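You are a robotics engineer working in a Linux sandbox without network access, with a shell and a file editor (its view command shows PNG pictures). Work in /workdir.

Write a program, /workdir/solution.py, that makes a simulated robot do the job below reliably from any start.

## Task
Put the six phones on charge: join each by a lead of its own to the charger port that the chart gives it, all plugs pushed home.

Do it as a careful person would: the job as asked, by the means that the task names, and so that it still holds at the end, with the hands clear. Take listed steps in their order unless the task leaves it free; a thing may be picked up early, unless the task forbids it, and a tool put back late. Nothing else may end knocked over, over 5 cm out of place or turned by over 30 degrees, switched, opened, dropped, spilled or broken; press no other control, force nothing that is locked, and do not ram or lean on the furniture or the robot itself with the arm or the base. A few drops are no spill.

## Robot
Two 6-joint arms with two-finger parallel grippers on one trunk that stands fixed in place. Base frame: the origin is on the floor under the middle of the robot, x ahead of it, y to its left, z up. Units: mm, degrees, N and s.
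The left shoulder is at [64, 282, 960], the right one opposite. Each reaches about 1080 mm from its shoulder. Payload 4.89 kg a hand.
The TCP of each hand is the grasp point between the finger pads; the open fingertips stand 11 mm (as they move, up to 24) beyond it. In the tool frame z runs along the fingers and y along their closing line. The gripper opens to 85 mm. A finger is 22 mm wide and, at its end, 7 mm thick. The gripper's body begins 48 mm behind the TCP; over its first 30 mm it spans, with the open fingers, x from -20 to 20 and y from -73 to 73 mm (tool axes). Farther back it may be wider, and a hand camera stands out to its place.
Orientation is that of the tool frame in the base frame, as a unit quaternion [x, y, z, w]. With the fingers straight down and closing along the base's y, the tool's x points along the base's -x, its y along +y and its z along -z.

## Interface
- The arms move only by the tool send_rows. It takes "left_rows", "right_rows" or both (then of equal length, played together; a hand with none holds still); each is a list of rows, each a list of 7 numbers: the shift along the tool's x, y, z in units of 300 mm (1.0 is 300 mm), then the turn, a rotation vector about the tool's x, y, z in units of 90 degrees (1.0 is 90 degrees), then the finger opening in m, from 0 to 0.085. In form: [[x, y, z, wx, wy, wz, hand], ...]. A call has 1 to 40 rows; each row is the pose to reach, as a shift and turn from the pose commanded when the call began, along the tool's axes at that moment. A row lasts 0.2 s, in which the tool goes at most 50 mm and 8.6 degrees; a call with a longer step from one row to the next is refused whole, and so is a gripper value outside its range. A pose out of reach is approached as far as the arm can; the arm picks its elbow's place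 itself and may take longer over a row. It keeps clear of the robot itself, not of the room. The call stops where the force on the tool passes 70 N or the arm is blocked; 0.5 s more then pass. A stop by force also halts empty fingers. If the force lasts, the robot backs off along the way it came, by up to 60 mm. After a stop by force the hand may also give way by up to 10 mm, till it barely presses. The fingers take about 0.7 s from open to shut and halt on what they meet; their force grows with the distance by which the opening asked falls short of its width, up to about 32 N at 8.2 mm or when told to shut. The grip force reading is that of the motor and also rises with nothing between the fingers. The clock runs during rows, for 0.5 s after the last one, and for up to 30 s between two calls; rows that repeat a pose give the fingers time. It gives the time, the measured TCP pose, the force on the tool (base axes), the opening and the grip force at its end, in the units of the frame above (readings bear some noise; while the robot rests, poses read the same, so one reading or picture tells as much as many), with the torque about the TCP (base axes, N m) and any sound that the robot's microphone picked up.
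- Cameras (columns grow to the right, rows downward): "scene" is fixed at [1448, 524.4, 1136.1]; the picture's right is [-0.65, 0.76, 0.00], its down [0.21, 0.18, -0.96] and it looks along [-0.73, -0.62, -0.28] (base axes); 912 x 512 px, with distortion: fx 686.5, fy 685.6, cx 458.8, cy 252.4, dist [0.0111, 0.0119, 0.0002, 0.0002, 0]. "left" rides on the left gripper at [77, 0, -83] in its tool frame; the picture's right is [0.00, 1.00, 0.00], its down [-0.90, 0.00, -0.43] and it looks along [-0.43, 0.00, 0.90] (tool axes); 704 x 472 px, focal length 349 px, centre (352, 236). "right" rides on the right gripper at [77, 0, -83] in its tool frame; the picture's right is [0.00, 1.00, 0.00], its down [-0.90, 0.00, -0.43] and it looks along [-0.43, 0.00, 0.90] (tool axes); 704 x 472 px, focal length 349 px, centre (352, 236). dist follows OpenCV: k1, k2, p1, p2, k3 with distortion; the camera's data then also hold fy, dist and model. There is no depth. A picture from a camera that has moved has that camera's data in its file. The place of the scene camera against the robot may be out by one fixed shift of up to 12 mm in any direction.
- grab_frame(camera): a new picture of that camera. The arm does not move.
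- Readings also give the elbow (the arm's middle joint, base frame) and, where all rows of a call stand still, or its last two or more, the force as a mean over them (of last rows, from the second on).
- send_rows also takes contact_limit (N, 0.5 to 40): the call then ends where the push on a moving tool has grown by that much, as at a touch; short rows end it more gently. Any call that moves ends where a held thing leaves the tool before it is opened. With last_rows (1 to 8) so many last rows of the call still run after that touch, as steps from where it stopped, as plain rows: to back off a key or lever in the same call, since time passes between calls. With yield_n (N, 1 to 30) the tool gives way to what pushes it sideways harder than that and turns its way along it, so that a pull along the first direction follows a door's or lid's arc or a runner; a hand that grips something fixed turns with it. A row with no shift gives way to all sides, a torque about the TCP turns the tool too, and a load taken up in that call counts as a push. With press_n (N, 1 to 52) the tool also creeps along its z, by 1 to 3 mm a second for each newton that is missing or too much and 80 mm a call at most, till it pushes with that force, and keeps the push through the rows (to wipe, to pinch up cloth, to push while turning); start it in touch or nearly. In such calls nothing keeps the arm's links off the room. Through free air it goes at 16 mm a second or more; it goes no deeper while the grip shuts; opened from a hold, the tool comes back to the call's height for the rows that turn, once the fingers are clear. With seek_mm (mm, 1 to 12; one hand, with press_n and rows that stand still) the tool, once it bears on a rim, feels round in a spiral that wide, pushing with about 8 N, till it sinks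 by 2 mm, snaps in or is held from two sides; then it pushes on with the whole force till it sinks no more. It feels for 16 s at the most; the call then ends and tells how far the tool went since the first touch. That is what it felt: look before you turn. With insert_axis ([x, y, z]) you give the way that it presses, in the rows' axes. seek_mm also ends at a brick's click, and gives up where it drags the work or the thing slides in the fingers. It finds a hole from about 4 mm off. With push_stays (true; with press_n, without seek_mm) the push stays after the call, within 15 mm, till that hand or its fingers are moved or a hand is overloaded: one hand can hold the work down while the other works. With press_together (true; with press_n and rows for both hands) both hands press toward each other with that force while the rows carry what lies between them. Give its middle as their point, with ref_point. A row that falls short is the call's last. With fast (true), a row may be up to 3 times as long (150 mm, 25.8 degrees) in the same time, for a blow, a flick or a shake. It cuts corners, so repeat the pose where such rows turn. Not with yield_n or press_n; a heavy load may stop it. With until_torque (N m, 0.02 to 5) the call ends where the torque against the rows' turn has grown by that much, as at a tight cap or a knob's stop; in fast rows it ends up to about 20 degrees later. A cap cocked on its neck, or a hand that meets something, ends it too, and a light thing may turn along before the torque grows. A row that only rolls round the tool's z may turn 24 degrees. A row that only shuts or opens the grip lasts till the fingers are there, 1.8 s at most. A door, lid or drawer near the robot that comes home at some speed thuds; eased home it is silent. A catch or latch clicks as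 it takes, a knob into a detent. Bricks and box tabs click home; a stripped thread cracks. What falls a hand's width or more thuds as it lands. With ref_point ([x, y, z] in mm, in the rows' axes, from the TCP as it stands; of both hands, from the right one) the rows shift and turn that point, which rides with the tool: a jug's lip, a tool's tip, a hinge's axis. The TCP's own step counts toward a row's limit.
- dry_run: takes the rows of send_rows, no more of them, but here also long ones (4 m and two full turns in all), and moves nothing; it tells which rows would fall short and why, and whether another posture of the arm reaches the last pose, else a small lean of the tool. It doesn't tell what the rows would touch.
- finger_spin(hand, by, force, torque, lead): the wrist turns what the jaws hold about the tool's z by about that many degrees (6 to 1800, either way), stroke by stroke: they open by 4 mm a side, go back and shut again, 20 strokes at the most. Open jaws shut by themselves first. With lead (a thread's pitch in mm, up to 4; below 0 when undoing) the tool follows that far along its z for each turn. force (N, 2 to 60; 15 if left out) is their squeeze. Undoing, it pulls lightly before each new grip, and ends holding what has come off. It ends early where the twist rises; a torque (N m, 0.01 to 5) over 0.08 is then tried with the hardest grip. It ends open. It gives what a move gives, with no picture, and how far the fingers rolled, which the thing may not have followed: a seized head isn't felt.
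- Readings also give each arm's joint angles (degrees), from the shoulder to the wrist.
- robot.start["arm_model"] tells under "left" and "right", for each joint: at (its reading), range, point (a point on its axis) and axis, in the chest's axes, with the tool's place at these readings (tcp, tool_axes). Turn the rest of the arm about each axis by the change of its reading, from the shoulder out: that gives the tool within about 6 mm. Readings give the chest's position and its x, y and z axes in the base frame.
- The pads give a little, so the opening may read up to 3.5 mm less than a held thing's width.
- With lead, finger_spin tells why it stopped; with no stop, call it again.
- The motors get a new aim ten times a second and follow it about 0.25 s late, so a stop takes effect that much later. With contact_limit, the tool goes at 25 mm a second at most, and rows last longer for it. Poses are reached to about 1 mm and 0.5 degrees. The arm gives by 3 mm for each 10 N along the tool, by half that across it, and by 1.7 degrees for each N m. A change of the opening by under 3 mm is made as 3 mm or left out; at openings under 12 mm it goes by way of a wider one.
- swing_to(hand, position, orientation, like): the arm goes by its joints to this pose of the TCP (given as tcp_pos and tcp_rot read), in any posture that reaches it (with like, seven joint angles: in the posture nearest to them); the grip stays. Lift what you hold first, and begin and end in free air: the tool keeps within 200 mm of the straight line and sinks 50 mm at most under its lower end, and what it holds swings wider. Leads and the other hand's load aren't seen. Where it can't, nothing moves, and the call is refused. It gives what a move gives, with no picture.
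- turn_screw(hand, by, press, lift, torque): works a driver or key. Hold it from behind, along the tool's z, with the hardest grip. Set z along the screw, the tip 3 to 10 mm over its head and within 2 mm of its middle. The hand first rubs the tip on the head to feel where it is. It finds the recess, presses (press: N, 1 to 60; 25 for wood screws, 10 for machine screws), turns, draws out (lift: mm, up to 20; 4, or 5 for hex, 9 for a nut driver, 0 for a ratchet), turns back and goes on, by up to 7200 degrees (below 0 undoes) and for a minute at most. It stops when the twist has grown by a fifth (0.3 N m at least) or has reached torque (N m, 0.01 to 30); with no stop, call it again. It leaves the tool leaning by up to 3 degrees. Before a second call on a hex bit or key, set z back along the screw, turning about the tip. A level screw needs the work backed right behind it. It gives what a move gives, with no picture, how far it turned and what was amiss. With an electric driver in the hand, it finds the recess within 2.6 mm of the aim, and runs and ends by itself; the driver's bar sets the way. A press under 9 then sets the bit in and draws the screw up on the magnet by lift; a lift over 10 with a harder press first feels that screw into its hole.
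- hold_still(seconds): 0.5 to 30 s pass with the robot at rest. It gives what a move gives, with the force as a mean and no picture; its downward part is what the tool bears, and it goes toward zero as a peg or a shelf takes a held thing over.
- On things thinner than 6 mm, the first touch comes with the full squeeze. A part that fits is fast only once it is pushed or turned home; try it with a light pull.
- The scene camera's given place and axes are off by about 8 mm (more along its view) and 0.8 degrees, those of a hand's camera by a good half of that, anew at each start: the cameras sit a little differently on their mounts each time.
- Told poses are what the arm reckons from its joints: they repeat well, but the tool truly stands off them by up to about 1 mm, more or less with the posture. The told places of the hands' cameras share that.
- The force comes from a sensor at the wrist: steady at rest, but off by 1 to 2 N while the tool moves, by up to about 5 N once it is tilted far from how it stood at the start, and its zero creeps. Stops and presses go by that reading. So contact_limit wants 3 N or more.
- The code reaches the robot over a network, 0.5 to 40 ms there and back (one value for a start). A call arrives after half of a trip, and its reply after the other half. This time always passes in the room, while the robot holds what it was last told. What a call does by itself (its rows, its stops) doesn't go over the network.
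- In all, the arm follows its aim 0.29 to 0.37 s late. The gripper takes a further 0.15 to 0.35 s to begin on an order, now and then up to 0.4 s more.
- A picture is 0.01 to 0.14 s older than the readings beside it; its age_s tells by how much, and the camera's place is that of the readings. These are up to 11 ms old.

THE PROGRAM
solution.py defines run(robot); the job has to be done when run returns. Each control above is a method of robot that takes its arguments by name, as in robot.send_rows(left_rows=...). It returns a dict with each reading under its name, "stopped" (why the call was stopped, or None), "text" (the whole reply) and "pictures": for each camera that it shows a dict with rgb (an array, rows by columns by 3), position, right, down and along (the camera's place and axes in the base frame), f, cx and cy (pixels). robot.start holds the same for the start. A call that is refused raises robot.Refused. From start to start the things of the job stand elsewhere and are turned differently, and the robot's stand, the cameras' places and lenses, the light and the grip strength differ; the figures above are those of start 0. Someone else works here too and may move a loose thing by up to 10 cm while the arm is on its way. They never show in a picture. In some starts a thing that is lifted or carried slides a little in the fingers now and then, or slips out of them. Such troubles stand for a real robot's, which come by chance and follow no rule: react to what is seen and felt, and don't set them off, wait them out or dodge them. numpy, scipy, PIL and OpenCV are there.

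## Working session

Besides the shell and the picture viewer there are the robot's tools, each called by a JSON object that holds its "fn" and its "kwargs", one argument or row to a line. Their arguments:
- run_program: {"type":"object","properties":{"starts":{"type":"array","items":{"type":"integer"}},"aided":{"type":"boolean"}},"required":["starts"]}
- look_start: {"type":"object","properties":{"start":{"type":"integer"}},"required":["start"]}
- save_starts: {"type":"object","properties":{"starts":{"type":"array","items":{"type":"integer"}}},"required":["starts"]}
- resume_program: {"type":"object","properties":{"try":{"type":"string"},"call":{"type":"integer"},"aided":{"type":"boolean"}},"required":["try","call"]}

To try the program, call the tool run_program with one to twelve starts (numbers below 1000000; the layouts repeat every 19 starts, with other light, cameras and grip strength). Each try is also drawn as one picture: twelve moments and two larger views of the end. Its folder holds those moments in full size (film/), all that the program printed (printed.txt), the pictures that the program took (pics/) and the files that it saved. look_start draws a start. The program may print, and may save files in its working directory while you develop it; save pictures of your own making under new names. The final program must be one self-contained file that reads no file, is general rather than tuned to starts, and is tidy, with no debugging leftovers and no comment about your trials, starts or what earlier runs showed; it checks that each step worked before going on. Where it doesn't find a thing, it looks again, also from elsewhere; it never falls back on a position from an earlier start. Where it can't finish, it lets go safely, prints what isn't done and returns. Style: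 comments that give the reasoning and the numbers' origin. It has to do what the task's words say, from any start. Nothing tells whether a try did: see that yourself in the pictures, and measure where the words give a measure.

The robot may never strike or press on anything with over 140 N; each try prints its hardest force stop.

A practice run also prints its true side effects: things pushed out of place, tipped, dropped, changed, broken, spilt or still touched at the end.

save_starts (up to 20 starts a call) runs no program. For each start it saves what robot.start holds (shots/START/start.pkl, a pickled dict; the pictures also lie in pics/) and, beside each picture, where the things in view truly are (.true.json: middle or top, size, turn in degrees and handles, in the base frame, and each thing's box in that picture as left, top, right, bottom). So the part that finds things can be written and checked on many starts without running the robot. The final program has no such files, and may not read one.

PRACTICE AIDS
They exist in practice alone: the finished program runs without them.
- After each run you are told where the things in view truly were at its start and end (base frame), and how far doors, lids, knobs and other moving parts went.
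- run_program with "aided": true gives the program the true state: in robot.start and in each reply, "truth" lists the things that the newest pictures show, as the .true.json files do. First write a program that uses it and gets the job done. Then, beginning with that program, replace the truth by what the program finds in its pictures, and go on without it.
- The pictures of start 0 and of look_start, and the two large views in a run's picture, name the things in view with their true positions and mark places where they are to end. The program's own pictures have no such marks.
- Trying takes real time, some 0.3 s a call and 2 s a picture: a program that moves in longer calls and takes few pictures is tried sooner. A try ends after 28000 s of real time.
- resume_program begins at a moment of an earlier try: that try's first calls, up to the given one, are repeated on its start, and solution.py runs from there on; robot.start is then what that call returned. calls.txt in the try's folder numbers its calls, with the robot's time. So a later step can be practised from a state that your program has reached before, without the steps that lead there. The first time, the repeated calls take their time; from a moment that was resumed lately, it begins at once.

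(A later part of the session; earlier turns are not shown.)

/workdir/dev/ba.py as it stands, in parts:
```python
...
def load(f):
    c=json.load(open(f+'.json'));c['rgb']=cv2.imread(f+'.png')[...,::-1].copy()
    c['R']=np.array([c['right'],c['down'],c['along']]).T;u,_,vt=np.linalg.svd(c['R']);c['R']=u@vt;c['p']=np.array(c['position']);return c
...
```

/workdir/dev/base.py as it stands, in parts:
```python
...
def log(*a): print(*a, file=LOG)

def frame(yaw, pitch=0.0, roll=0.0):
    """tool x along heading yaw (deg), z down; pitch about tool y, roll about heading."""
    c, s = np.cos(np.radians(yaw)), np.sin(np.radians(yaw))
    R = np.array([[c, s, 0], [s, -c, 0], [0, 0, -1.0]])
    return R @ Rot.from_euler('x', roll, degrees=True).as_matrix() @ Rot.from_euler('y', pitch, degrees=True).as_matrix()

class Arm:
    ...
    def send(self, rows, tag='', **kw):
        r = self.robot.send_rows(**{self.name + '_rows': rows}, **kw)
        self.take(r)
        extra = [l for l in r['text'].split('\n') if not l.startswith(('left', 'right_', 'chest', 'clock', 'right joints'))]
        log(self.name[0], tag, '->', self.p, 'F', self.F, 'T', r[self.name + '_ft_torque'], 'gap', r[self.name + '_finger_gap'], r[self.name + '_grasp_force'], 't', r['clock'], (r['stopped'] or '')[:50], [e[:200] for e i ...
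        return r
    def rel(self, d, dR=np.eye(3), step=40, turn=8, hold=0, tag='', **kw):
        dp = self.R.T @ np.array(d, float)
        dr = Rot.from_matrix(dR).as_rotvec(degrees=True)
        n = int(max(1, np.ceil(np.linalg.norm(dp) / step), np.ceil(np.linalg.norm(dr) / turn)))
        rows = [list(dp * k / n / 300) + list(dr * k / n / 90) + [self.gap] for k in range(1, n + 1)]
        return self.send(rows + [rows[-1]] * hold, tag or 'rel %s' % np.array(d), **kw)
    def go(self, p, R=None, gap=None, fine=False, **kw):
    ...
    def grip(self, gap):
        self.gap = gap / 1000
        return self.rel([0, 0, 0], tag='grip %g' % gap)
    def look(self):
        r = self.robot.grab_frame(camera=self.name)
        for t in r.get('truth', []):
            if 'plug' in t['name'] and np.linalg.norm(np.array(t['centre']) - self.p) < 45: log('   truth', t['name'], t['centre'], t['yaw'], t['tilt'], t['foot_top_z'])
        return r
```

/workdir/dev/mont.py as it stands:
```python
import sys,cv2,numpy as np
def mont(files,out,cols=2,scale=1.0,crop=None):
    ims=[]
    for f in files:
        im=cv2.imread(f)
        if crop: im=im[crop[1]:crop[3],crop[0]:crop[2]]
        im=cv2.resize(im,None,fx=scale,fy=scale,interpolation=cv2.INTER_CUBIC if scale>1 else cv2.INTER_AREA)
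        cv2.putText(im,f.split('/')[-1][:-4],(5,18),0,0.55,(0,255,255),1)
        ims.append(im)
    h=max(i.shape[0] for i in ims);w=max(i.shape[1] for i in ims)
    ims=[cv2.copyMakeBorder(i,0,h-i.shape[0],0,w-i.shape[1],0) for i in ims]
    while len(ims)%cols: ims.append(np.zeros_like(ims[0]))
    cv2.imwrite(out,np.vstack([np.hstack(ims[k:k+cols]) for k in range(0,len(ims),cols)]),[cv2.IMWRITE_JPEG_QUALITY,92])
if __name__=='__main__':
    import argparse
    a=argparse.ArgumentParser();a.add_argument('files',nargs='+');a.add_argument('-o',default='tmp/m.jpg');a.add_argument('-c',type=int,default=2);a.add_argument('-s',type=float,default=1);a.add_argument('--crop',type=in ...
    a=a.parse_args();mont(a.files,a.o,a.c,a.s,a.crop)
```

```bash
cd /workdir; d=$(ls -d runs/* | tail -1); cat $d/log.txt | cut -c1-210; ls $d/pics | grep png | tr '\n' ' '
```

```text
r go [737. -38. 850.] -> [736.5 -37.8 850. ] F [ 0.2 -0.3  0.1] T [0.05, 0.03, 0.0] gap 27.9 0.1 t 3.1  
r go [737.4 -37.5 780. ] -> [737.5 -37.7 780.4] F [ 0.4 -0.1  0.8] T [0.01, 0.05, 0.01] gap 27.6 0.1 t 4.3  
r   fine -> [737.5 -38.1 780. ] F [-0.1 -0.1 -0.1] T [0.01, -0.01, 0.01] gap 27.6 0.0 t 5.2  
r   fine -> [737.7 -36.5 780. ] F [-0.2 -0.4  0. ] T [0.07, -0.03, -0.02] gap 27.6 0.1 t 6.1  
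   truth wide white plug [737.0, -45.0, 744.0] 177.0 90 [740.0, 748.0]
r go [737.4 -37.5 765.5] -> [737.3 -38.1 765. ] F [-0.1 -0.6 -0.2] T [0.1, 0.0, 0.01] gap 27.6 0.1 t 7.0  
r   fine -> [737.2 -36.8 765.8] F [-0.3 -0.2  0.2] T [0.04, -0.04, 0.01] gap 27.9 0.1 t 7.9  
r   fine -> [737.  -38.3 765.9] F [ 0.1  0.1 -0.3] T [-0.01, 0.02, 0.0] gap 27.9 0.0 t 8.9  
   truth wide white plug [737.0, -45.0, 744.0] 177.0 90 [740.0, 748.0]
   truth small white plug [699.0, -43.0, 743.0] 177.0 90 [740.0, 747.0]
r grip 0 -> [737.  -38.3 765.9] F [0.  0.2 0.2] T [-0.04, 0.0, -0.02] gap 16.0 31.9 t 10.4  
r rel [0 0 0] -> [737.  -38.3 765.9] F [0.2 0.1 0.2] T [0.0, 0.03, 0.0] gap 16.0 31.7 t 11.7  
   truth wide white plug [737.0, -45.0, 744.0] 177.0 91 [740.0, 748.0]
   truth small white plug [699.0, -43.0, 743.0] 177.0 90 [740.0, 747.0]
r go [722.5 -40.  800. ] -> [722.9 -40.1 799.6] F [ 0.  -0.2  0.1] T [0.02, 0.01, 0.0] gap 16.0 32.1 t 12.7  
   truth wide white plug [723.0, -47.0, 778.0] 180.0 91 [774.0, 782.0]
r go [722.5 -49.6 789. ] -> [722.9 -49.5 788.8] F [ 0.   0.2 -0.2] T [-0.02, 0.01, 0.0] gap 16.0 31.2 t 13.6  
r   fine -> [722.8 -49.5 788.7] F [-0.2  0.2 -0.1] T [-0.03, -0.02, 0.0] gap 16.0 31.8 t 14.5  
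r   fine -> [721.7 -49.5 789.2] F [-0.4  0.  -0.1] T [0.02, -0.06, 0.0] gap 16.0 31.4 t 15.4  
   truth wide white plug [722.0, -56.0, 768.0] 180.0 91 [763.0, 772.0]
r rel [ 0.  -1.5  0. ] -> [721.9 -51.  789.3] F [-0.5 -0.2  0.1] T [0.04, -0.06, 0.0] gap 16.0 31.5 t 16.8  
r rel [ 0.  -1.5  0. ] -> [721.8 -52.2 789. ] F [-0.4  0.3 -0.2] T [-0.04, -0.06, 0.0] gap 16.0 32.2 t 18.1  
r rel [ 0.  -1.5  0. ] -> [721.5 -53.6 789.2] F [-0.2 -0.2 -0.3] T [0.03, -0.01, 0.01] gap 16.0 31.5 t 19.4  
r rel [ 0.  -1.5  0. ] -> [721.9 -55.  789.3] F [0.5 0.2 0. ] T [0.07, 0.02, 0.0] gap 16.0 32.2 t 20.7  
r rel [ 0.  -1.5  0. ] -> [722.3 -55.4 789.3] F [ 1.8  4.  -0.4] T [0.09, -0.06, 0.01] gap 16.0 31.7 t 22.1  
r rel [ 0.  -1.5  0. ] -> [722.3 -55.5 789.4] F [ 2.6  7.3 -0.8] T [0.15, 0.0, 0.01] gap 16.0 31.6 t 23.4  
r rel [ 0.  -1.5  0. ] -> [722.1 -55.5 789.4] F [ 3.1 10.7 -1.2] T [0.26, -0.03, 0.01] gap 16.0 31.9 t 24.7  
r rel [ 0.  -1.5  0. ] -> [722.1 -55.6 789.5] F [ 3.7 14.  -2. ] T [0.37, -0.08, 0.02] gap 16.0 32.0 t 26.0  
r rel [ 0.  -1.5  0. ] -> [722.1 -55.7 789.6] F [ 5.3 17.9 -2.6] T [0.47, -0.02, 0.04] gap 16.0 31.4 t 27.3  
r rel [ 0.  -1.5  0. ] -> [722.2 -55.9 789.6] F [ 4.7 23.7 -3.3] T [0.56, -0.01, 0.0] gap 16.0 31.1 t 28.6  
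r rel [ 0.  -1.5  0. ] -> [722.2 -56.  789.7] F [ 5.5 27.4 -3.3] T [0.68, -0.08, 0.03] gap 16.0 32.6 t 29.9  
r rel [ 0.  -1.5  0. ] -> [722.2 -56.3 789.8] F [ 6.6 31.1 -4.2] T [0.75, -0.09, 0.04] gap 16.0 32.0 t 31.2  
   truth wide white plug [722.0, -62.0, 768.0] -180.0 89 [764.0, 772.0]
r rel [0.  1.5 0. ] -> [722.7 -60.3 788.5] F [ 7.2 15.9 -5.2] T [0.45, -0.2, 0.14] gap 16.0 31.6 t 32.6  
r rel [0.  1.5 0. ] -> [722.8 -60.2 788.4] F [ 6.3 12.8 -4.9] T [0.42, -0.12, 0.13] gap 16.0 31.7 t 33.9  
r rel [0.  1.5 0. ] -> [722.8 -60.2 788.3] F [ 5.5  8.6 -4.1] T [0.37, -0.07, 0.1] gap 16.0 31.3 t 35.2  
r rel [0.  1.5 0. ] -> [722.9 -60.1 788.3] F [ 4.3  5.5 -4.1] T [0.22, -0.05, 0.11] gap 16.0 31.6 t 36.5  
r rel [0.  1.5 0. ] -> [722.9 -60.  788.1] F [ 4.7  0.3 -3.3] T [0.12, -0.1, 0.12] gap 16.0 32.3 t 37.8  
r rel [0.  1.5 0. ] -> [722.9 -59.9 788. ] F [ 4.1 -3.1 -2.6] T [0.03, -0.1, 0.1] gap 16.0 31.6 t 39.1  
r rel [0.  1.5 0. ] -> [722.9 -59.2 788. ] F [ 3.8 -4.5 -2.3] T [-0.05, -0.06, 0.09] gap 16.0 32.1 t 40.5  
r rel [0.  1.5 0. ] -> [722.9 -57.9 787.9] F [ 4.1 -5.1 -3.8] T [0.03, -0.08, 0.1] gap 16.0 31.6 t 41.8  
r rel [0.  1.5 0. ] -> [721.7 -53.9 789. ] F [-0.1  0.   0.1] T [-0.01, 0.0, 0.01] gap 16.0 31.7 t 43.1  
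r rel [0.  1.5 0. ] -> [722.  -52.6 788.9] F [-0.2 -0.1 -0.2] T [0.02, -0.02, 0.01] gap 16.0 31.6 t 44.4  
r rel [0.  1.5 0. ] -> [722.2 -51.1 789.1] F [ 0.3 -0.5 -0.2] T [0.06, 0.05, 0.0] gap 16.0 31.7 t 45.7  
r rel [0.  1.5 0. ] -> [721.5 -49.4 789.9] F [-0.1  0.  -0.3] T [-0.01, 0.0, -0.01] gap 16.0 32.0 t 47.0  
r rel [0.  1.5 0. ] -> [721.9 -47.8 789.6] F [-0.1 -0.1 -0.2] T [0.01, 0.0, 0.02] gap 16.0 31.9 t 48.4  
r rel [0.  1.5 0. ] -> [722.1 -46.6 789.8] F [-0.3 -0.2  0. ] T [0.03, -0.03, 0.01] gap 16.0 31.9 t 49.7  
   truth wide white plug [722.0, -53.0, 768.0] 180.0 90 [764.0, 772.0]
OFFSET [1, 0, 0]
r go [723.5 -49.6 789. ] -> [723.1 -49.6 788.5] F [0.  0.2 0.1] T [-0.02, 0.0, 0.01] gap 16.0 31.9 t 50.6  
r   fine -> [723.1 -49.7 788.5] F [ 0.1  0.  -0.1] T [0.0, 0.02, 0.0] gap 16.0 31.9 t 51.5  
r   fine -> [723.8 -49.  789.5] F [0.3 0.2 0. ] T [-0.02, 0.07, 0.01] gap 16.0 32.0 t 52.4  
r rel [  0 -10   0] -> [723.8 -57.3 788.4] F [-0.6  5.  -3.2] T [0.27, -0.04, 0.01] gap 16.0 32.2 t 55.1  
   truth wide white plug [723.0, -64.0, 766.0] 180.0 89 [762.0, 771.0]
r rel [ 0 10  0] -> [724.2 -49.1 789.7] F [-0.1 -0.1  0.1] T [0.02, 0.0, 0.0] gap 16.0 31.8 t 56.3  
OFFSET [2, 0, 0]
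r go [724.5 -49.6 789. ] -> [724.5 -49.8 789. ] F [-0.2  0.1  0.3] T [-0.02, -0.02, 0.0] gap 16.0 31.6 t 57.2  
r rel [  0 -10   0] -> [723.6 -57.1 788.5] F [-2.5  6.8 -0.1] T [0.11, 0.09, -0.05] gap 16.0 32.0 t 59.9  
   truth wide white plug [723.0, -63.0, 766.0] -180.0 88 [762.0, 771.0]
r rel [ 0 10  0] -> [724.7 -50.1 788.3] F [ 0.3 -0.2 -0.2] T [0.01, 0.04, 0.0] gap 16.0 31.7 t 61.1  
OFFSET [-1, 0, 0]
r go [721.5 -49.6 789. ] -> [721.4 -49.6 789.2] F [ 0.1 -0.3  0. ] T [0.04, 0.02, -0.01] gap 16.0 31.9 t 62.0  
r rel [  0 -10   0] -> [721.1 -55.3 789.8] F [-0.2  9.3 -1.1] T [0.21, 0.04, -0.05] gap 16.0 31.8 t 64.7  
   truth wide white plug [721.0, -61.0, 768.0] -180.0 88 [763.0, 772.0]
r rel [ 0 10  0] -> [721.  -49.9 789.4] F [-0.1 -0.1 -0.3] T [0.02, -0.01, 0.01] gap 16.0 31.8 t 65.8  
OFFSET [-2, 0, 0]
r go [720.5 -49.6 789. ] -> [720.5 -49.1 788.7] F [-0.1  0.   0.6] T [-0.01, 0.01, 0.0] gap 16.0 32.2 t 66.8  
r   fine -> [720.7 -49.3 789. ] F [-0.5 -0.3  0.5] T [0.04, -0.05, 0.0] gap 16.0 32.2 t 67.7  
r   fine -> [720.7 -49.3 788.9] F [-0.1 -0.4 -0.1] T [0.06, -0.01, -0.02] gap 16.0 32.5 t 68.6  
r rel [  0 -10   0] -> [720.2 -55.4 789.9] F [ 0.3  1.9 -1.1] T [-0.05, 0.05, 0.0] gap 16.0 32.7 t 71.4 stopped in row 10 (right hand): the force on the t 
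   truth wide white plug [720.0, -61.0, 768.0] -180.0 89 [763.0, 772.0]
r rel [ 0 10  0] -> [719.9 -46.  789.5] F [-0.1 -0.4  0.1] T [0.05, 0.0, -0.01] gap 16.0 32.0 t 72.6  
OFFSET [0, 0, 1]
r go [722.5 -49.6 790. ] -> [722.9 -49.3 789.4] F [ 0.2 -0.5  0.1] T [0.08, 0.04, 0.01] gap 16.0 32.0 t 73.5  
r   fine -> [723.1 -49.4 790.5] F [0.  0.2 0. ] T [-0.02, 0.0, 0.0] gap 16.0 32.2 t 74.4  
r   fine -> [722.  -49.8 789.6] F [ 0.1 -0.2 -0.2] T [0.03, 0.04, 0.01] gap 16.0 31.7 t 75.3  
r rel [  0 -10   0] -> [722.6 -57.1 789. ] F [ 2.7  6.6 -2.9] T [0.2, -0.07, 0.06] gap 16.0 32.1 t 78.0  
   truth wide white plug [722.0, -63.0, 767.0] -180.0 87 [762.0, 772.0]
r rel [ 0 10  0] -> [722.4 -50.1 789.9] F [0.5 0.  0.7] T [-0.01, 0.07, 0.0] gap 16.0 31.2 t 79.2  
OFFSET [0, 0, 2]
r go [722.5 -49.6 791. ] -> [722.4 -49.1 790.8] F [ 0.4 -0.5  0. ] T [0.07, 0.06, 0.01] gap 16.0 31.7 t 80.1  
r   fine -> [722.4 -49.5 790.7] F [ 0.3  0.  -0.1] T [0.02, 0.04, 0.01] gap 16.0 31.9 t 81.0  
r   fine -> [722.4 -49.5 791.9] F [-0.3 -0.6 -0.4] T [0.09, -0.03, 0.02] gap 16.0 31.3 t 81.9  
r rel [  0 -10   0] -> [722.6 -55.6 791.9] F [0.1 0.8 0.1] T [0.06, 0.07, 0.0] gap 16.0 31.5 t 84.8 stopped in row 10 (right hand): the force on the t 
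   truth wide white plug [722.0, -61.0, 769.0] 180.0 91 [765.0, 773.0]
r rel [ 0 10  0] -> [722.5 -45.8 790.9] F [-0.2 -0.4  0.3] T [0.06, -0.04, 0.01] gap 16.0 31.8 t 86.0  
OFFSET [0, 0, -1]
r go [722.5 -49.6 788. ] -> [722.9 -49.3 788.7] F [-0.1  0.2  0. ] T [-0.02, -0.02, 0.0] gap 16.0 31.4 t 86.9  
r   fine -> [722.2 -50.1 788. ] F [0.1 0.5 0.1] T [-0.07, 0.02, 0.0] gap 16.0 32.1 t 87.8  
r   fine -> [722.2 -50.1 787.9] F [0.  0.4 0.1] T [-0.07, 0.01, -0.01] gap 16.0 31.1 t 88.7  
r rel [  0 -10   0] -> [722.7 -57.4 788.5] F [1.3 6.7 1. ] T [0.06, -0.07, 0.03] gap 16.0 32.4 t 91.6  
   truth wide white plug [723.0, -63.0, 766.0] -180.0 91 [761.0, 770.0]
r rel [ 0 10  0] -> [722.7 -49.2 787.2] F [0.1 0.2 0.2] T [-0.02, 0.02, -0.01] gap 16.0 32.0 t 92.8  
OFFSET [0, 0, -2]
r go [722.5 -49.6 787. ] -> [721.8 -49.8 787.2] F [-0.2 -0.1  0. ] T [0.02, -0.03, 0.01] gap 16.0 31.6 t 93.7  
r   fine -> [722.6 -49.2 787.1] F [-0.3 -0.2  0. ] T [0.03, -0.04, 0.0] gap 16.0 31.7 t 94.6  
r   fine -> [723.3 -50.1 787.1] F [-0.4  0.  -0.3] T [0.0, -0.07, 0.01] gap 16.0 31.8 t 95.5  
r rel [  0 -10   0] -> [722.8 -57.6 787.9] F [0.7 6.2 0.9] T [0.07, 0.01, 0.03] gap 16.0 31.8 t 98.2  
   truth wide white plug [723.0, -64.0, 765.0] -180.0 93 [760.0, 770.0]
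r rel [ 0 10  0] -> [723.1 -50.1 786.5] F [-0.3 -0.2 -0.2] T [0.04, -0.06, 0.01] gap 16.0 32.0 t 99.3  
000_left.png 000_right.png 000_scene.png 006_right.png 010_right.png 014_right.png 016_right.png 021_right.png 037_right.png 055_right.png 061_right.png 066_right.png 070_right.png 078_right.png 085_right.png 092_right.png 099_right.png 106_right.png 
```

```bash
cd /workdir/runs/005_start0/pics; python3 /workdir/dev/mont.py 010_right.png 014_right.png 016_right.png 021_right.png 037_right.png 061_right.png --crop 272 200 432 350 -s 3.2 -c 3 -o /workdir/tmp/m.jpg
```

```text
(no output)
```

View /workdir/tmp/m.jpg

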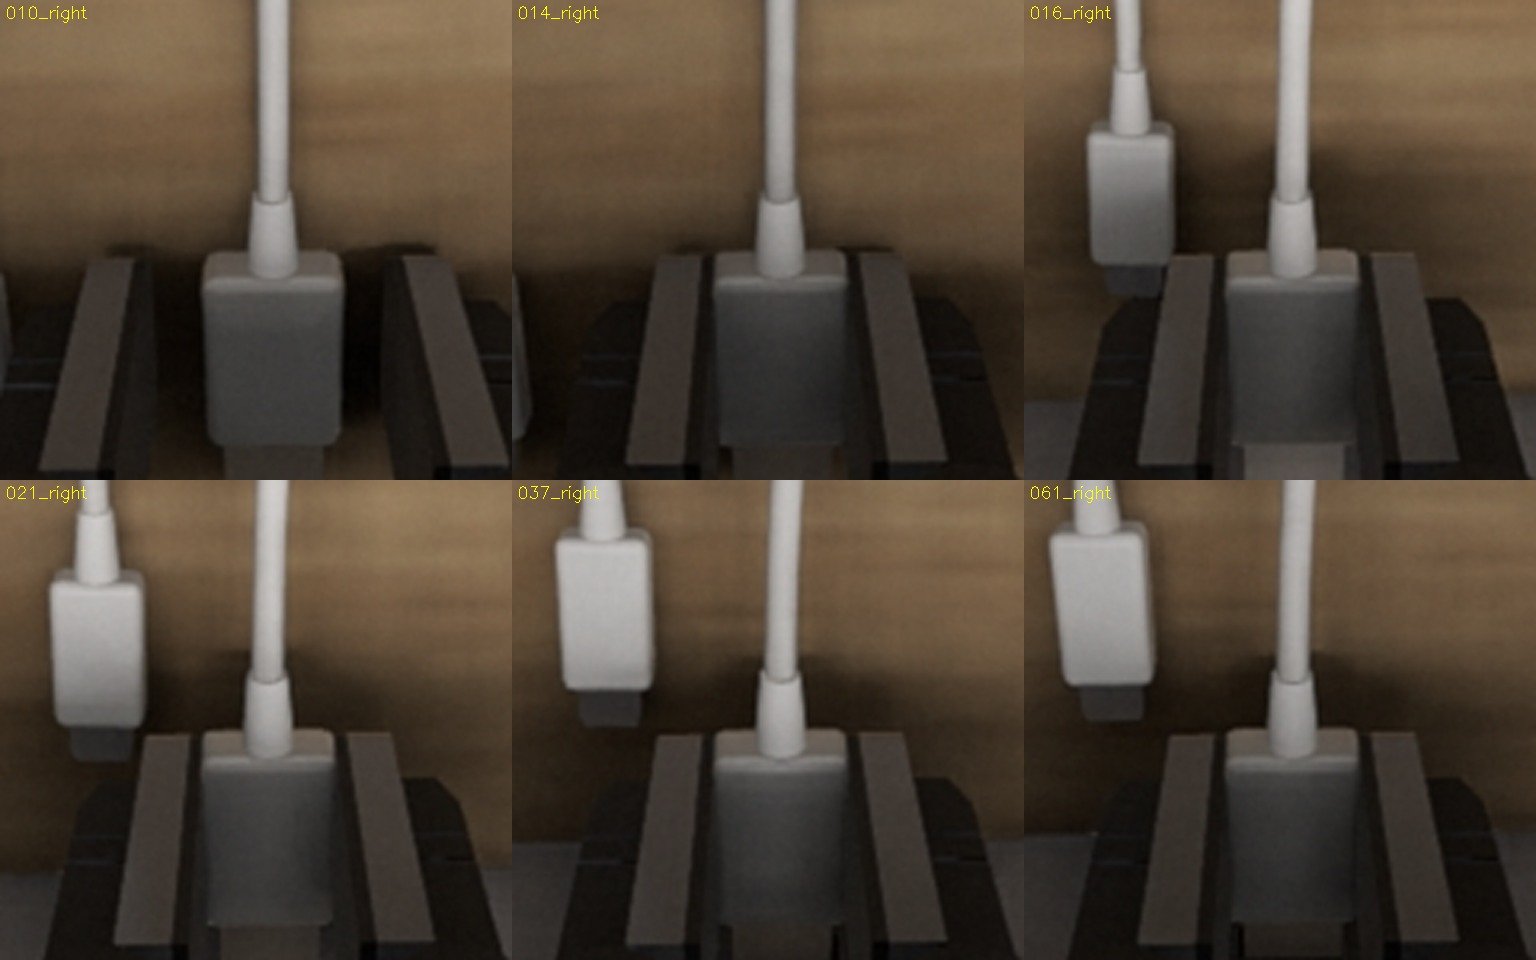

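```bash
cd /workdir; sed -i 's/def mont(files,out,cols=2,scale=1.0,crop=None):/def mont(files,out,cols=2,scale=1.0,crop=None,gamma=1):/; s/        if crop: im=/        im=(255*(im\/255.)**gamma).astype("u1")\n        if crop: im=/; s/a=a.parse_args();mont(a.files,a.o,a.c,a.s,a.crop)/a.add_argument("-g",type=float,default=1);a=a.parse_args();mont(a.files,a.o,a.c,a.s,a.crop,a.g)/' dev/mont.py; cd runs/005_start0/pics; python3 /workdir/dev/mont.py 016_right.png 021_right.png 037_right.png 061_right.png --crop 295 265 415 385 -s 3.2 -c 4 -g 0.55 -o /workdir/tmp/m.jpg
```

```text
(no output)
```

View /workdir/tmp/m.jpg

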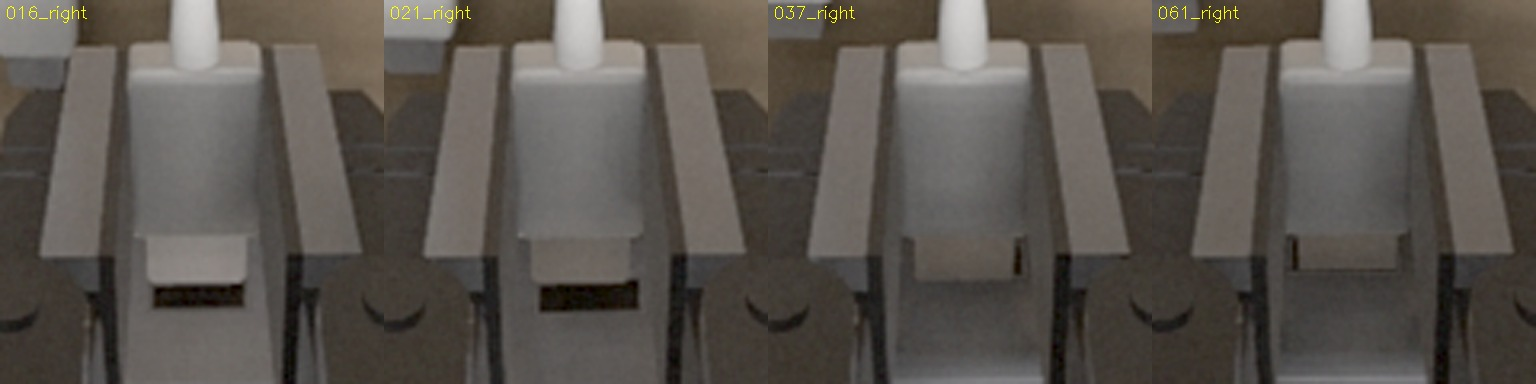

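```bash
cd /workdir
cat > dev/e5.py <<'EOF'
def run(robot):
    L, A = Arm(robot, 'left'), Arm(robot, 'right')
    A.go([737, -38, 850], frame(87), gap=28)
    A.go([737.4, -37.5, 765.5], frame(87), hold=1)
    A.grip(0)
    A.go([722.5, -40, 800], frame(90))
    P = np.array([723.2, -77.6 + 24, 788.4])
    still = lambda n: [[0, 0, 0, 0, 0, 0, A.gap]] * n
    A.go(P + [0, 3, 0], frame(90), hold=1); A.look()
    try:
        A.send(still(15), 'press', press_n=20, insert_axis=[-1, 0, 0]); A.look()
    except robot.Refused as e:
        log('refused', e)
        A.send(still(5), 'seek', press_n=20, seek_mm=3, insert_axis=[-1, 0, 0]); A.look()
    for k in range(10): A.rel([0, 1.5, 0])
    A.look()
    for off in ([2, 0, 1], [-1.5, 0, -2]):
        log('OFFSET', off)
        A.go(P + [0, 3, 0] + off, frame(90), hold=1)
        A.send(still(5), 'seek', press_n=20, seek_mm=3, insert_axis=[-1, 0, 0]); A.look()
        if off[0] > 0: A.rel([0, 20, 0], step=3)
    A.grip(26); A.look(); A.rel([0, 0, 40]); A.look()
    # small plug
    A.go([699, -35, 850], frame(90), gap=24)
    r = A.look()
    t = min((t for t in r['truth'] if t['name'] == 'small white plug'), key=lambda t: abs(t['centre'][0] - 699))
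    log(t); yaw = (t['yaw'] - 90) % 360; b = np.array([np.cos(np.radians(yaw)), np.sin(np.radians(yaw)), 0])
    g = np.array(t['centre']) + b * 7; g[2] = 765.5
    A.go(g + [0, 0, 50], frame(yaw)); A.go(g, frame(yaw), hold=1); A.grip(0); A.look()
    A.rel([0, 0, 80]); A.go([600, -90, 845], frame(90)); A.look()
    P = np.array([599.8, -125.3 + 21, 810 + 22])
    A.go(P + [0, 3, 0], frame(90), hold=1); A.look()
    A.send(still(5), 'seek', press_n=20, seek_mm=3, insert_axis=[-1, 0, 0]); A.look()
    for k in range(10): A.rel([0, 1.5, 0])
    A.go(P + [0, 3, 0], frame(90), hold=1); A.look()
    for k in range(14):
        A.rel([0, -1.5, 0])
        if A.F[1] > 25: break
    A.grip(24); A.look(); A.rel([0, 0, 40]); A.look()
    A.go([680, -50, 900], frame(90), gap=85); A.look()
EOF
cat dev/base.py dev/e5.py > solution.py
```

```text
(no output)
```

{"fn": "run_program", "kwargs": {
  "starts": [0],
  "aided": true
}}

```text
start 0: the program ran to its end; ended at 98 s after 74 calls; force stops 0; side effects: none; picture: runs/006_start0/film.png
truly, at the start (base frame, mm): white charging lead middle [959.0, 71.0, 743.0]; wide white plug middle [1016.0, -26.0, 744.0], turned -160.0 degrees; small white plug middle [985.0, -38.0, 743.0], turned -156.0 degrees; black charging lead middle [918.0, 75.0, 743.0]; wide black plug middle [933.0, -40.0, 744.0], turned -174.0 degrees; small black plug middle [888.0, -30.0, 743.0], turned 176.0 degrees; white charging lead middle [819.0, 74.0, 743.0]; wide white plug middle [851.0, -33.0, 744.0], turned -174.0 degrees; small white plug middle [817.0, -38.0, 743.0], turned -178.0 degrees; black charging lead middle [786.0, 133.0, 743.0]; wide black plug middle [790.0, 19.0, 745.0], turned 170.0 degrees; small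 black plug middle [754.0, 27.0, 743.0], turned 171.0 degrees; white charging lead middle [724.0, 67.0, 742.0]; wide white plug middle [737.0, -45.0, 744.0], turned 177.0 degrees; small white plug middle [699.0, -43.0, 743.0], turned 177.0 degrees; black charging lead middle [669.0, 177.0, 741.0]
truly, at the end (base frame, mm): white charging lead middle [959.0, 71.0, 743.0]; wide white plug middle [1016.0, -26.0, 744.0], turned -160.0 degrees; small white plug middle [985.0, -38.0, 743.0], turned -156.0 degrees; black charging lead middle [918.0, 75.0, 743.0]; wide black plug middle [933.0, -40.0, 744.0], turned -174.0 degrees; small black plug middle [888.0, -30.0, 743.0], turned 176.0 degrees; white charging lead middle [819.0, 74.0, 743.0]; wide white plug middle [851.0, -33.0, 744.0], turned -174.0 degrees; small white plug middle [817.0, -38.0, 743.0], turned -178.0 degrees; black charging lead middle [786.0, 133.0, 743.0]; wide black plug middle [790.0, 19.0, 744.0], turned 171.0 degrees; small black plug middle [754.0, 27.0, 743.0], turned 172.0 degrees; white charging lead middle [642.0, 6.0, 768.0]; wide white plug middle [723.0, -70.0, 765.0], turned 178.0 degrees; small white plug middle [599.0, -118.0, 809.0], turned -180.0 degrees; black charging lead middle [670.0, 177.0, 741.0]
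```

```bash
cd /workdir; d=$(ls -d runs/* | tail -1); cat $d/log.txt | sed 's/T \[[^]]*\]//' | cut -c1-400; ls $d/pics | grep png | tr '\n' ' '
```

```text
r go [737. -38. 850.] -> [736.5 -37.8 850. ] F [ 0.2 -0.3  0.1]  gap 27.9 0.1 t 3.1  
r go [737.4 -37.5 765.5] -> [737.5 -37.8 765.3] F [ 0.1 -0.2  0.7]  gap 27.6 0.1 t 4.7  
r grip 0 -> [737.6 -37.8 765.3] F [ 0.1 -0.3  0.5]  gap 16.0 31.9 t 6.0  
r go [722.5 -40.  800. ] -> [721.9 -40.  800.2] F [-0.3 -0.2 -0.2]  gap 16.0 31.9 t 6.9  
r go [723.2 -50.6 788.4] -> [724.1 -50.2 788.5] F [ 0.1 -0.1  0.4]  gap 16.0 31.9 t 8.0  
   truth wide white plug [724.0, -57.0, 767.0] -180.0 90 [763.0, 771.0]
r press -> [723.  -64.1 787.8] F [ 0.9 19.4 -4.4]  gap 16.0 32.0 t 11.7  ['heard: snap']
   truth wide white plug [723.0, -71.0, 766.0] -180.0 88 [762.0, 771.0]
r rel [0.  1.5 0. ] -> [723.  -64.  787.8] F [-0.1 15.6 -4.4]  gap 16.0 31.4 t 12.7  
r rel [0.  1.5 0. ] -> [723.  -64.  787.7] F [ 1.2 13.2 -4.4]  gap 16.0 31.6 t 13.6  
r rel [0.  1.5 0. ] -> [723.  -63.9 787.7] F [ 0.6  9.6 -4.2]  gap 16.0 32.0 t 14.5  
r rel [0.  1.5 0. ] -> [723.1 -63.8 787.6] F [-0.2  5.8 -3.5]  gap 16.0 32.2 t 15.4  
r rel [0.  1.5 0. ] -> [723.1 -63.7 787.5] F [ 0.2  0.2 -3.3]  gap 16.0 31.8 t 16.3  
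r rel [0.  1.5 0. ] -> [723.1 -63.6 787.4] F [-0.3 -3.6 -2.3]  gap 16.0 31.9 t 17.3  
r rel [0.  1.5 0. ] -> [723.3 -63.6 787.4] F [-1.1 -7.3 -1.9]  gap 16.0 32.2 t 18.2  
r rel [0.  1.5 0. ] -> [723.4 -63.2 787.4] F [ -1.6 -10.3  -1.4]  gap 16.0 32.1 t 19.1  
r rel [0.  1.5 0. ] -> [723.5 -61.7 787.3] F [ -2.  -10.2  -0.8]  gap 16.0 31.3 t 20.0  
r rel [0.  1.5 0. ] -> [723.7 -60.8 787.5] F [ -0.9 -10.4  -1.3]  gap 16.0 31.8 t 20.9  
   truth wide white plug [723.0, -68.0, 766.0] -180.0 90 [762.0, 770.0]
OFFSE
r go [725.2 -50.6 789.4] -> [725.1 -46.  790.8] F [-0.4 -0.4  0. ]  gap 16.0 31.9 t 22.1  ['heard: pop']
r seek -> [723.1 -63.2 790.7] F [-0.1  2.1 -0.4]  gap 16.0 32.0 t 31.8 stopped in row 5 (right hand): it sank and bears a ['the right tool went since the first touch: [-1.6, -8.2, -0.2]']
   truth wide white plug [723.0, -66.0, 768.0] 180.0 80 [762.0, 775.0]
r rel [ 0 20  0] -> [723.1 -43.7 791.1] F [-0.2 -0.4 -0.4]  gap 16.0 31.5 t 34.0  
OFFSE
r go [721.7 -50.6 786.4] -> [721.8 -50.4 786.5] F [-0.1 -0.2 -0.1]  gap 16.0 31.9 t 35.3  
r seek -> [722.7 -65.3 788. ] F [ 0.1  1.3 -0.6]  gap 16.0 31.9 t 41.0 stopped in row 5 (right hand): it sank and bears a ['the right tool went since the first touch: [1.4, -10.3, 1.4]', 'heard: snap']
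   truth wide white plug [723.0, -70.0, 766.0] -180.0 88 [762.0, 771.0]
r grip 26 -> [722.7 -65.2 788. ] F [ 0.  -0.4 -0.1]  gap 26.0 0.2 t 42.3  
   truth wide white plug [723.0, -70.0, 766.0] -180.0 88 [762.0, 771.0]
r rel [ 0  0 40] -> [722.1 -65.9 827.7] F [ 0.3 -0.1 -0.5]  gap 26.0 0.1 t 43.5  
r go [699. -35. 850.] -> [699.2 -34.4 850.3] F [ 0.2 -0.5  0. ]  gap 22.8 0.1 t 45.3  
{'name': 'small white plug', 'centre': [699.0, -44.0, 743.0], 'size': [12.0, 7.0, 28.0], 'yaw': -177.0, 'tilt': 90, 'foot_top_z': [740.0, 747.0]}
r go [698.63 -37.01 815.5 ] -> [698.6 -37.9 815.3] F [-0.3  0.1  0.1]  gap 22.8 0.0 t 46.3  
r go [698.63 -37.01 765.5 ] -> [698.5 -36.9 765.6] F [-0.3  0.1  0.3]  gap 22.8 0.0 t 47.6  
r grip 0 -> [698.5 -36.9 765.6] F [ 0.1 -0.1  0.2]  gap 12.0 31.4 t 48.9  
   truth wide white plug [724.0, -70.0, 765.0] 177.0 96 [759.0, 770.0]
   truth small white plug [699.0, -44.0, 743.0] -177.0 90 [740.0, 747.0]
r rel [ 0  0 80] -> [698.9 -36.5 845.8] F [ 0.3 -0.1 -0.1]  gap 12.0 31.5 t 50.0  
r go [600. -90. 845.] -> [599.3 -90.  845.5] F [0.  0.3 0.2]  gap 12.0 32.1 t 51.4  
   truth small white plug [599.0, -97.0, 823.0] 180.0 90 [820.0, 827.0]
r go [ 599.8 -101.3  832. ] -> [ 600.5 -101.   832.1] F [ 0.2 -0.4  0.1]  gap 12.0 32.1 t 52.5  
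   truth small white plug [600.0, -108.0, 810.0] -180.0 90 [806.0, 813.0]
r seek -> [ 601.7 -107.4  831. ] F [-5.3  1.6 -0.7]  gap 12.0 31.1 t 70.2  ['the right tool went since the first touch: [1.0, -1.5, -0.6]']
   truth small white plug [601.0, -114.0, 809.0] 179.0 90 [806.0, 812.0]
r rel [0.  1.5 0. ] -> [ 601.7 -107.3  831. ] F [-6.4 -0.9 -0.9]  gap 12.0 31.7 t 71.2  
r rel [0.  1.5 0. ] -> [ 603.7 -105.   831.9] F [ 0.1 -0.2  0. ]  gap 12.0 32.0 t 72.1  
r rel [0.  1.5 0. ] -> [ 603.7 -103.8  831.7] F [ 0.2 -0.2 -0.1]  gap 12.0 31.7 t 73.0  
r rel [0.  1.5 0. ] -> [ 603.7 -102.4  831.6] F [ 0.4 -0.3  0.2]  gap 12.0 32.0 t 73.9  
r rel [0.  1.5 0. ] -> [ 603.6 -100.9  831.5] F [-0.1 -0.8  0. ]  gap 12.0 31.8 t 74.8  
r rel [0.  1.5 0. ] -> [603.6 -98.7 831.4] F [-0.3 -0.4  0. ]  gap 12.0 31.5 t 75.8  
r rel [0.  1.5 0. ] -> [603.5 -97.3 831.4] F [0.5 0.  0.3]  gap 12.0 32.0 t 76.7  
r rel [0.  1.5 0. ] -> [603.8 -95.9 831.5] F [ 0.1 -0.2  0.1]  gap 12.0 31.4 t 77.6  
r rel [0.  1.5 0. ] -> [603.8 -94.4 831.4] F [ 0.  -0.3  0.2]  gap 12.0 32.3 t 78.5  
r rel [0.  1.5 0. ] -> [604.1 -93.  832.3] F [-0.3 -0.3 -0.3]  gap 12.0 32.1 t 79.4  
r go [ 599.8 -101.3  832. ] -> [ 599.  -101.5  831.3] F [-0.3 -0.1  0. ]  gap 12.0 31.6 t 80.5  
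   truth small white plug [599.0, -108.0, 809.0] 180.0 91 [806.0, 813.0]
r rel [ 0.  -1.5  0. ] -> [ 599.8 -102.3  831.2] F [0.1 0.  0. ]  gap 12.0 31.6 t 81.5  
r rel [ 0.  -1.5  0. ] -> [ 599.7 -103.6  831. ] F [ 0.4  0.3 -1.4]  gap 12.0 31.9 t 82.4  
r rel [ 0.  -1.5  0. ] -> [ 599.4 -105.   831.3] F [ 0.1  2.9 -1.1]  gap 12.0 31.8 t 83.3  
r rel [ 0.  -1.5  0. ] -> [ 599.3 -106.   831.4] F [ 0.5  5.6 -1. ]  gap 12.0 32.3 t 84.2  
r rel [ 0.  -1.5  0. ] -> [ 599.3 -106.4  831.6] F [ 0.7  8.1 -1.2]  gap 12.0 32.0 t 85.1  
r rel [ 0.  -1.5  0. ] -> [ 599.5 -106.7  831.5] F [-0.8 10.5 -1.4]  gap 12.0 31.5 t 86.0  
r rel [ 0.  -1.5  0. ] -> [ 599.4 -107.7  831.8] F [-0.3 12.3 -1.4]  gap 12.0 31.7 t 87.0  
r rel [ 0.  -1.5  0. ] -> [ 599.3 -108.9  832.3] F [ 1.9 15.2 -1.5]  gap 12.0 32.2 t 87.9  
r rel [ 0.  -1.5  0. ] -> [ 599.6 -111.9  831.5] F [ 0.9 11.2 -1.2]  gap 12.0 32.1 t 88.8  ['heard: snap']
r rel [ 0.  -1.5  0. ] -> [ 599.4 -112.   831.6] F [ 2.1 13.5 -1.4]  gap 12.0 32.0 t 89.7  
r rel [ 0.  -1.5  0. ] -> [ 599.4 -112.2  831.9] F [ 2.  19.1 -1.5]  gap 12.0 31.5 t 90.6  
r rel [ 0.  -1.5  0. ] -> [ 599.  -112.2  832.2] F [ 2.  23.2 -1.5]  gap 12.0 32.1 t 91.5  
r rel [ 0.  -1.5  0. ] -> [ 598.9 -112.4  831.8] F [ 2.3 26.  -1.4]  gap 12.0 32.1 t 92.4  
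r grip 24 -> [ 599.4 -112.2  831.2] F [-0.1  0.4 -0.1]  gap 23.9 0.1 t 94.6  
   truth small white plug [599.0, -118.0, 809.0] -180.0 90 [805.0, 812.0]
r rel [ 0  0 40] -> [ 599.3 -119.8  871.2] F [ 0.5 -0.4  0.1]  gap 23.9 0.0 t 95.5  
r go [680. -50. 900.] -> [680.4 -49.9 900.1] F [ 0.1 -0.1  0. ]  gap 85.1 0.1 t 97.6  
000_left.png 000_right.png 000_scene.png 007_right.png 010_right.png 022_right.png 026_right.png 031_right.png 033_right.png 035_right.png 037_right.png 042_right.png 046_right.png 048_right.png 051_right.png 064_right.png 082_right.png 084_right.png 087_right.png 
```

```bash
cd /workdir
cd runs/006_start0; python3 /workdir/dev/mont.py pics/037_right.png pics/087_right.png film/11*.png -c 2 -o /workdir/tmp/m.jpg; cd pics;  python3 /workdir/dev/mont.py 031_right.png 033_right.png 048_right.png 051_right.png 064_right.png 082_right.png --crop 295 255 415 385 -s 2.4 -c 6 -g 0.55 -o /workdir/tmp/m2.jpg
```

```text
(no output)
```

View /workdir/tmp/m.jpg

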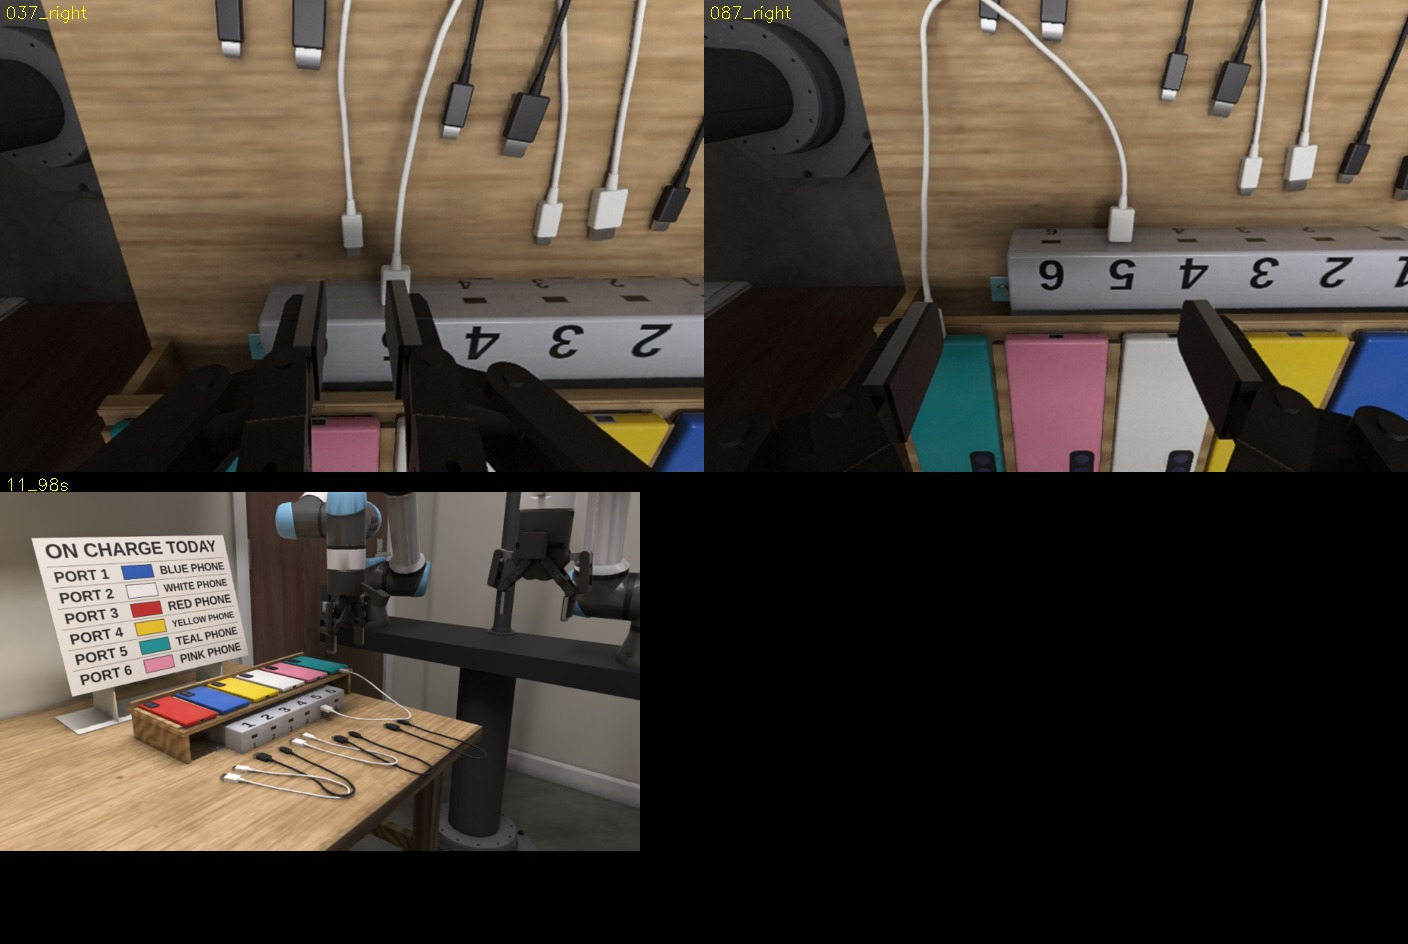

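View /workdir/tmp/m2.jpg

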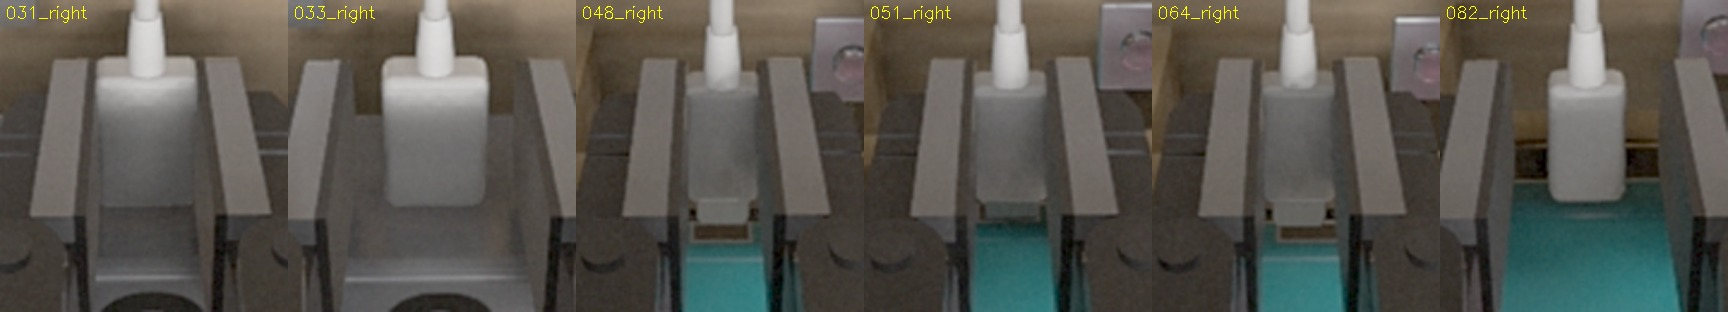

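```bash
cd /workdir; cat > dev/reach.py <<'EOF'
import numpy as np,pickle
from scipy.spatial.transform import Rotation as Rot
def frame(yaw, pitch=0.0, roll=0.0):
    c, s = np.cos(np.radians(yaw)), np.sin(np.radians(yaw))
    R = np.array([[c, s, 0], [s, -c, 0], [0, 0, -1.0]])
    return R @ Rot.from_euler('x', roll, degrees=True).as_matrix() @ Rot.from_euler('y', pitch, degrees=True).as_matrix()
def stretch(p,R,side=-1):
    w=p-242*R[:,2]-[60,420*side,960]
    r=np.hypot(w[0],w[1]);a=np.arctan2(w[1],w[0])+side*np.arcsin(127/r)
    u=np.array([np.cos(a),np.sin(a),0]);z=R[:,2]
    n=np.array([-z[2],z@u]);n/=np.linalg.norm(n)
    return np.linalg.norm(np.array([w@u,w[2]])-100*n)
if __name__=='__main__':
    s=pickle.load(open('shots/0/start.pkl','rb'));m=s['arm_model']['right'];P=np.array(m['point']);A=np.array(m['axis'])
    print('upper',np.linalg.norm(np.cross(P[3]-P[1],A[1])),'fore',np.linalg.norm(np.cross(P[4]-P[3],A[1])),'lat',(P[6]-P[0])@A[1],'w',np.linalg.norm(P[6]-P[5]),'tool',np.linalg.norm(P[6]-m['tcp']))
    print(frame(90,10,15)[:,2])
    print('check', stretch(np.array([666.2,-222.9,1047.5]),frame(180)), np.linalg.norm(np.cross(P[4]-P[1],A[1])))
    for name,x,y,z in [('red0',989.5,-125,810),('red worst',1000,-115,810),('red4',992,-216,810),('blue worst',922,-115,810),('p1',925,-67,767)]:
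        for pitch in (-15,0,10,20,30):
            out=[]
            for lim in (815,810,805):
                for roll in np.arange(0,40,.5):
                    R=frame(90,pitch,-roll);p=np.array([x,y+24,z])-21*R[:,2]
                    if stretch(p,R)<lim:break
                out.append(roll)
            print(name,pitch,out)
EOF
python3 dev/reach.py
```

```text
upper 425.0137803272794 fore 392.01036081413355 lat 133.8249 w 141.50689029160384 tool 142.0004577457411
[-0.254887    0.17364818 -0.95125124]
check 619.5453677446322 618.1600759871695
red0 -15 [np.float64(23.0), np.float64(24.5), np.float64(26.0)]
red0 0 [np.float64(15.5), np.float64(17.0), np.float64(18.5)]
red0 10 [np.float64(12.5), np.float64(13.5), np.float64(15.0)]
red0 20 [np.float64(9.5), np.float64(11.0), np.float64(12.0)]
red0 30 [np.float64(7.5), np.float64(9.0), np.float64(10.0)]
red worst -15 [np.float64(27.0), np.float64(28.5), np.float64(30.5)]
red worst 0 [np.float64(19.0), np.float64(20.5), np.float64(22.0)]
red worst 10 [np.float64(15.5), np.float64(17.0), np.float64(18.0)]
red worst 20 [np.float64(13.0), np.float64(14.0), np.float64(15.5)]
red worst 30 [np.float64(11.0), np.float64(12.0), np.float64(13.5)]
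red4 -15 [np.float64(14.5), np.float64(16.0), np.float64(17.0)]
red4 0 [np.float64(10.0), np.float64(11.0), np.float64(12.0)]
red4 10 [np.float64(7.5), np.float64(8.5), np.float64(10.0)]
red4 20 [np.float64(5.5), np.float64(7.0), np.float64(8.0)]
red4 30 [np.float64(4.5), np.float64(5.5), np.float64(7.0)]
blue worst -15 [np.float64(8.0), np.float64(9.0), np.float64(10.5)]
blue worst 0 [np.float64(1.5), np.float64(3.0), np.float64(4.0)]
blue worst 10 [np.float64(0.0), np.float64(0.0), np.float64(0.5)]
blue worst 20 [np.float64(0.0), np.float64(0.0), np.float64(0.0)]
blue worst 30 [np.float64(0.0), np.float64(0.0), np.float64(0.0)]
p1 -15 [np.float64(13.5), np.float64(14.5), np.float64(16.0)]
p1 0 [np.float64(5.5), np.float64(7.0), np.float64(8.0)]
p1 10 [np.float64(1.5), np.float64(2.5), np.float64(4.0)]
p1 20 [np.float64(0.0), np.float64(0.0), np.float64(0.0)]
p1 30 [np.float64(0.0), np.float64(0.0), np.float64(0.0)]
```

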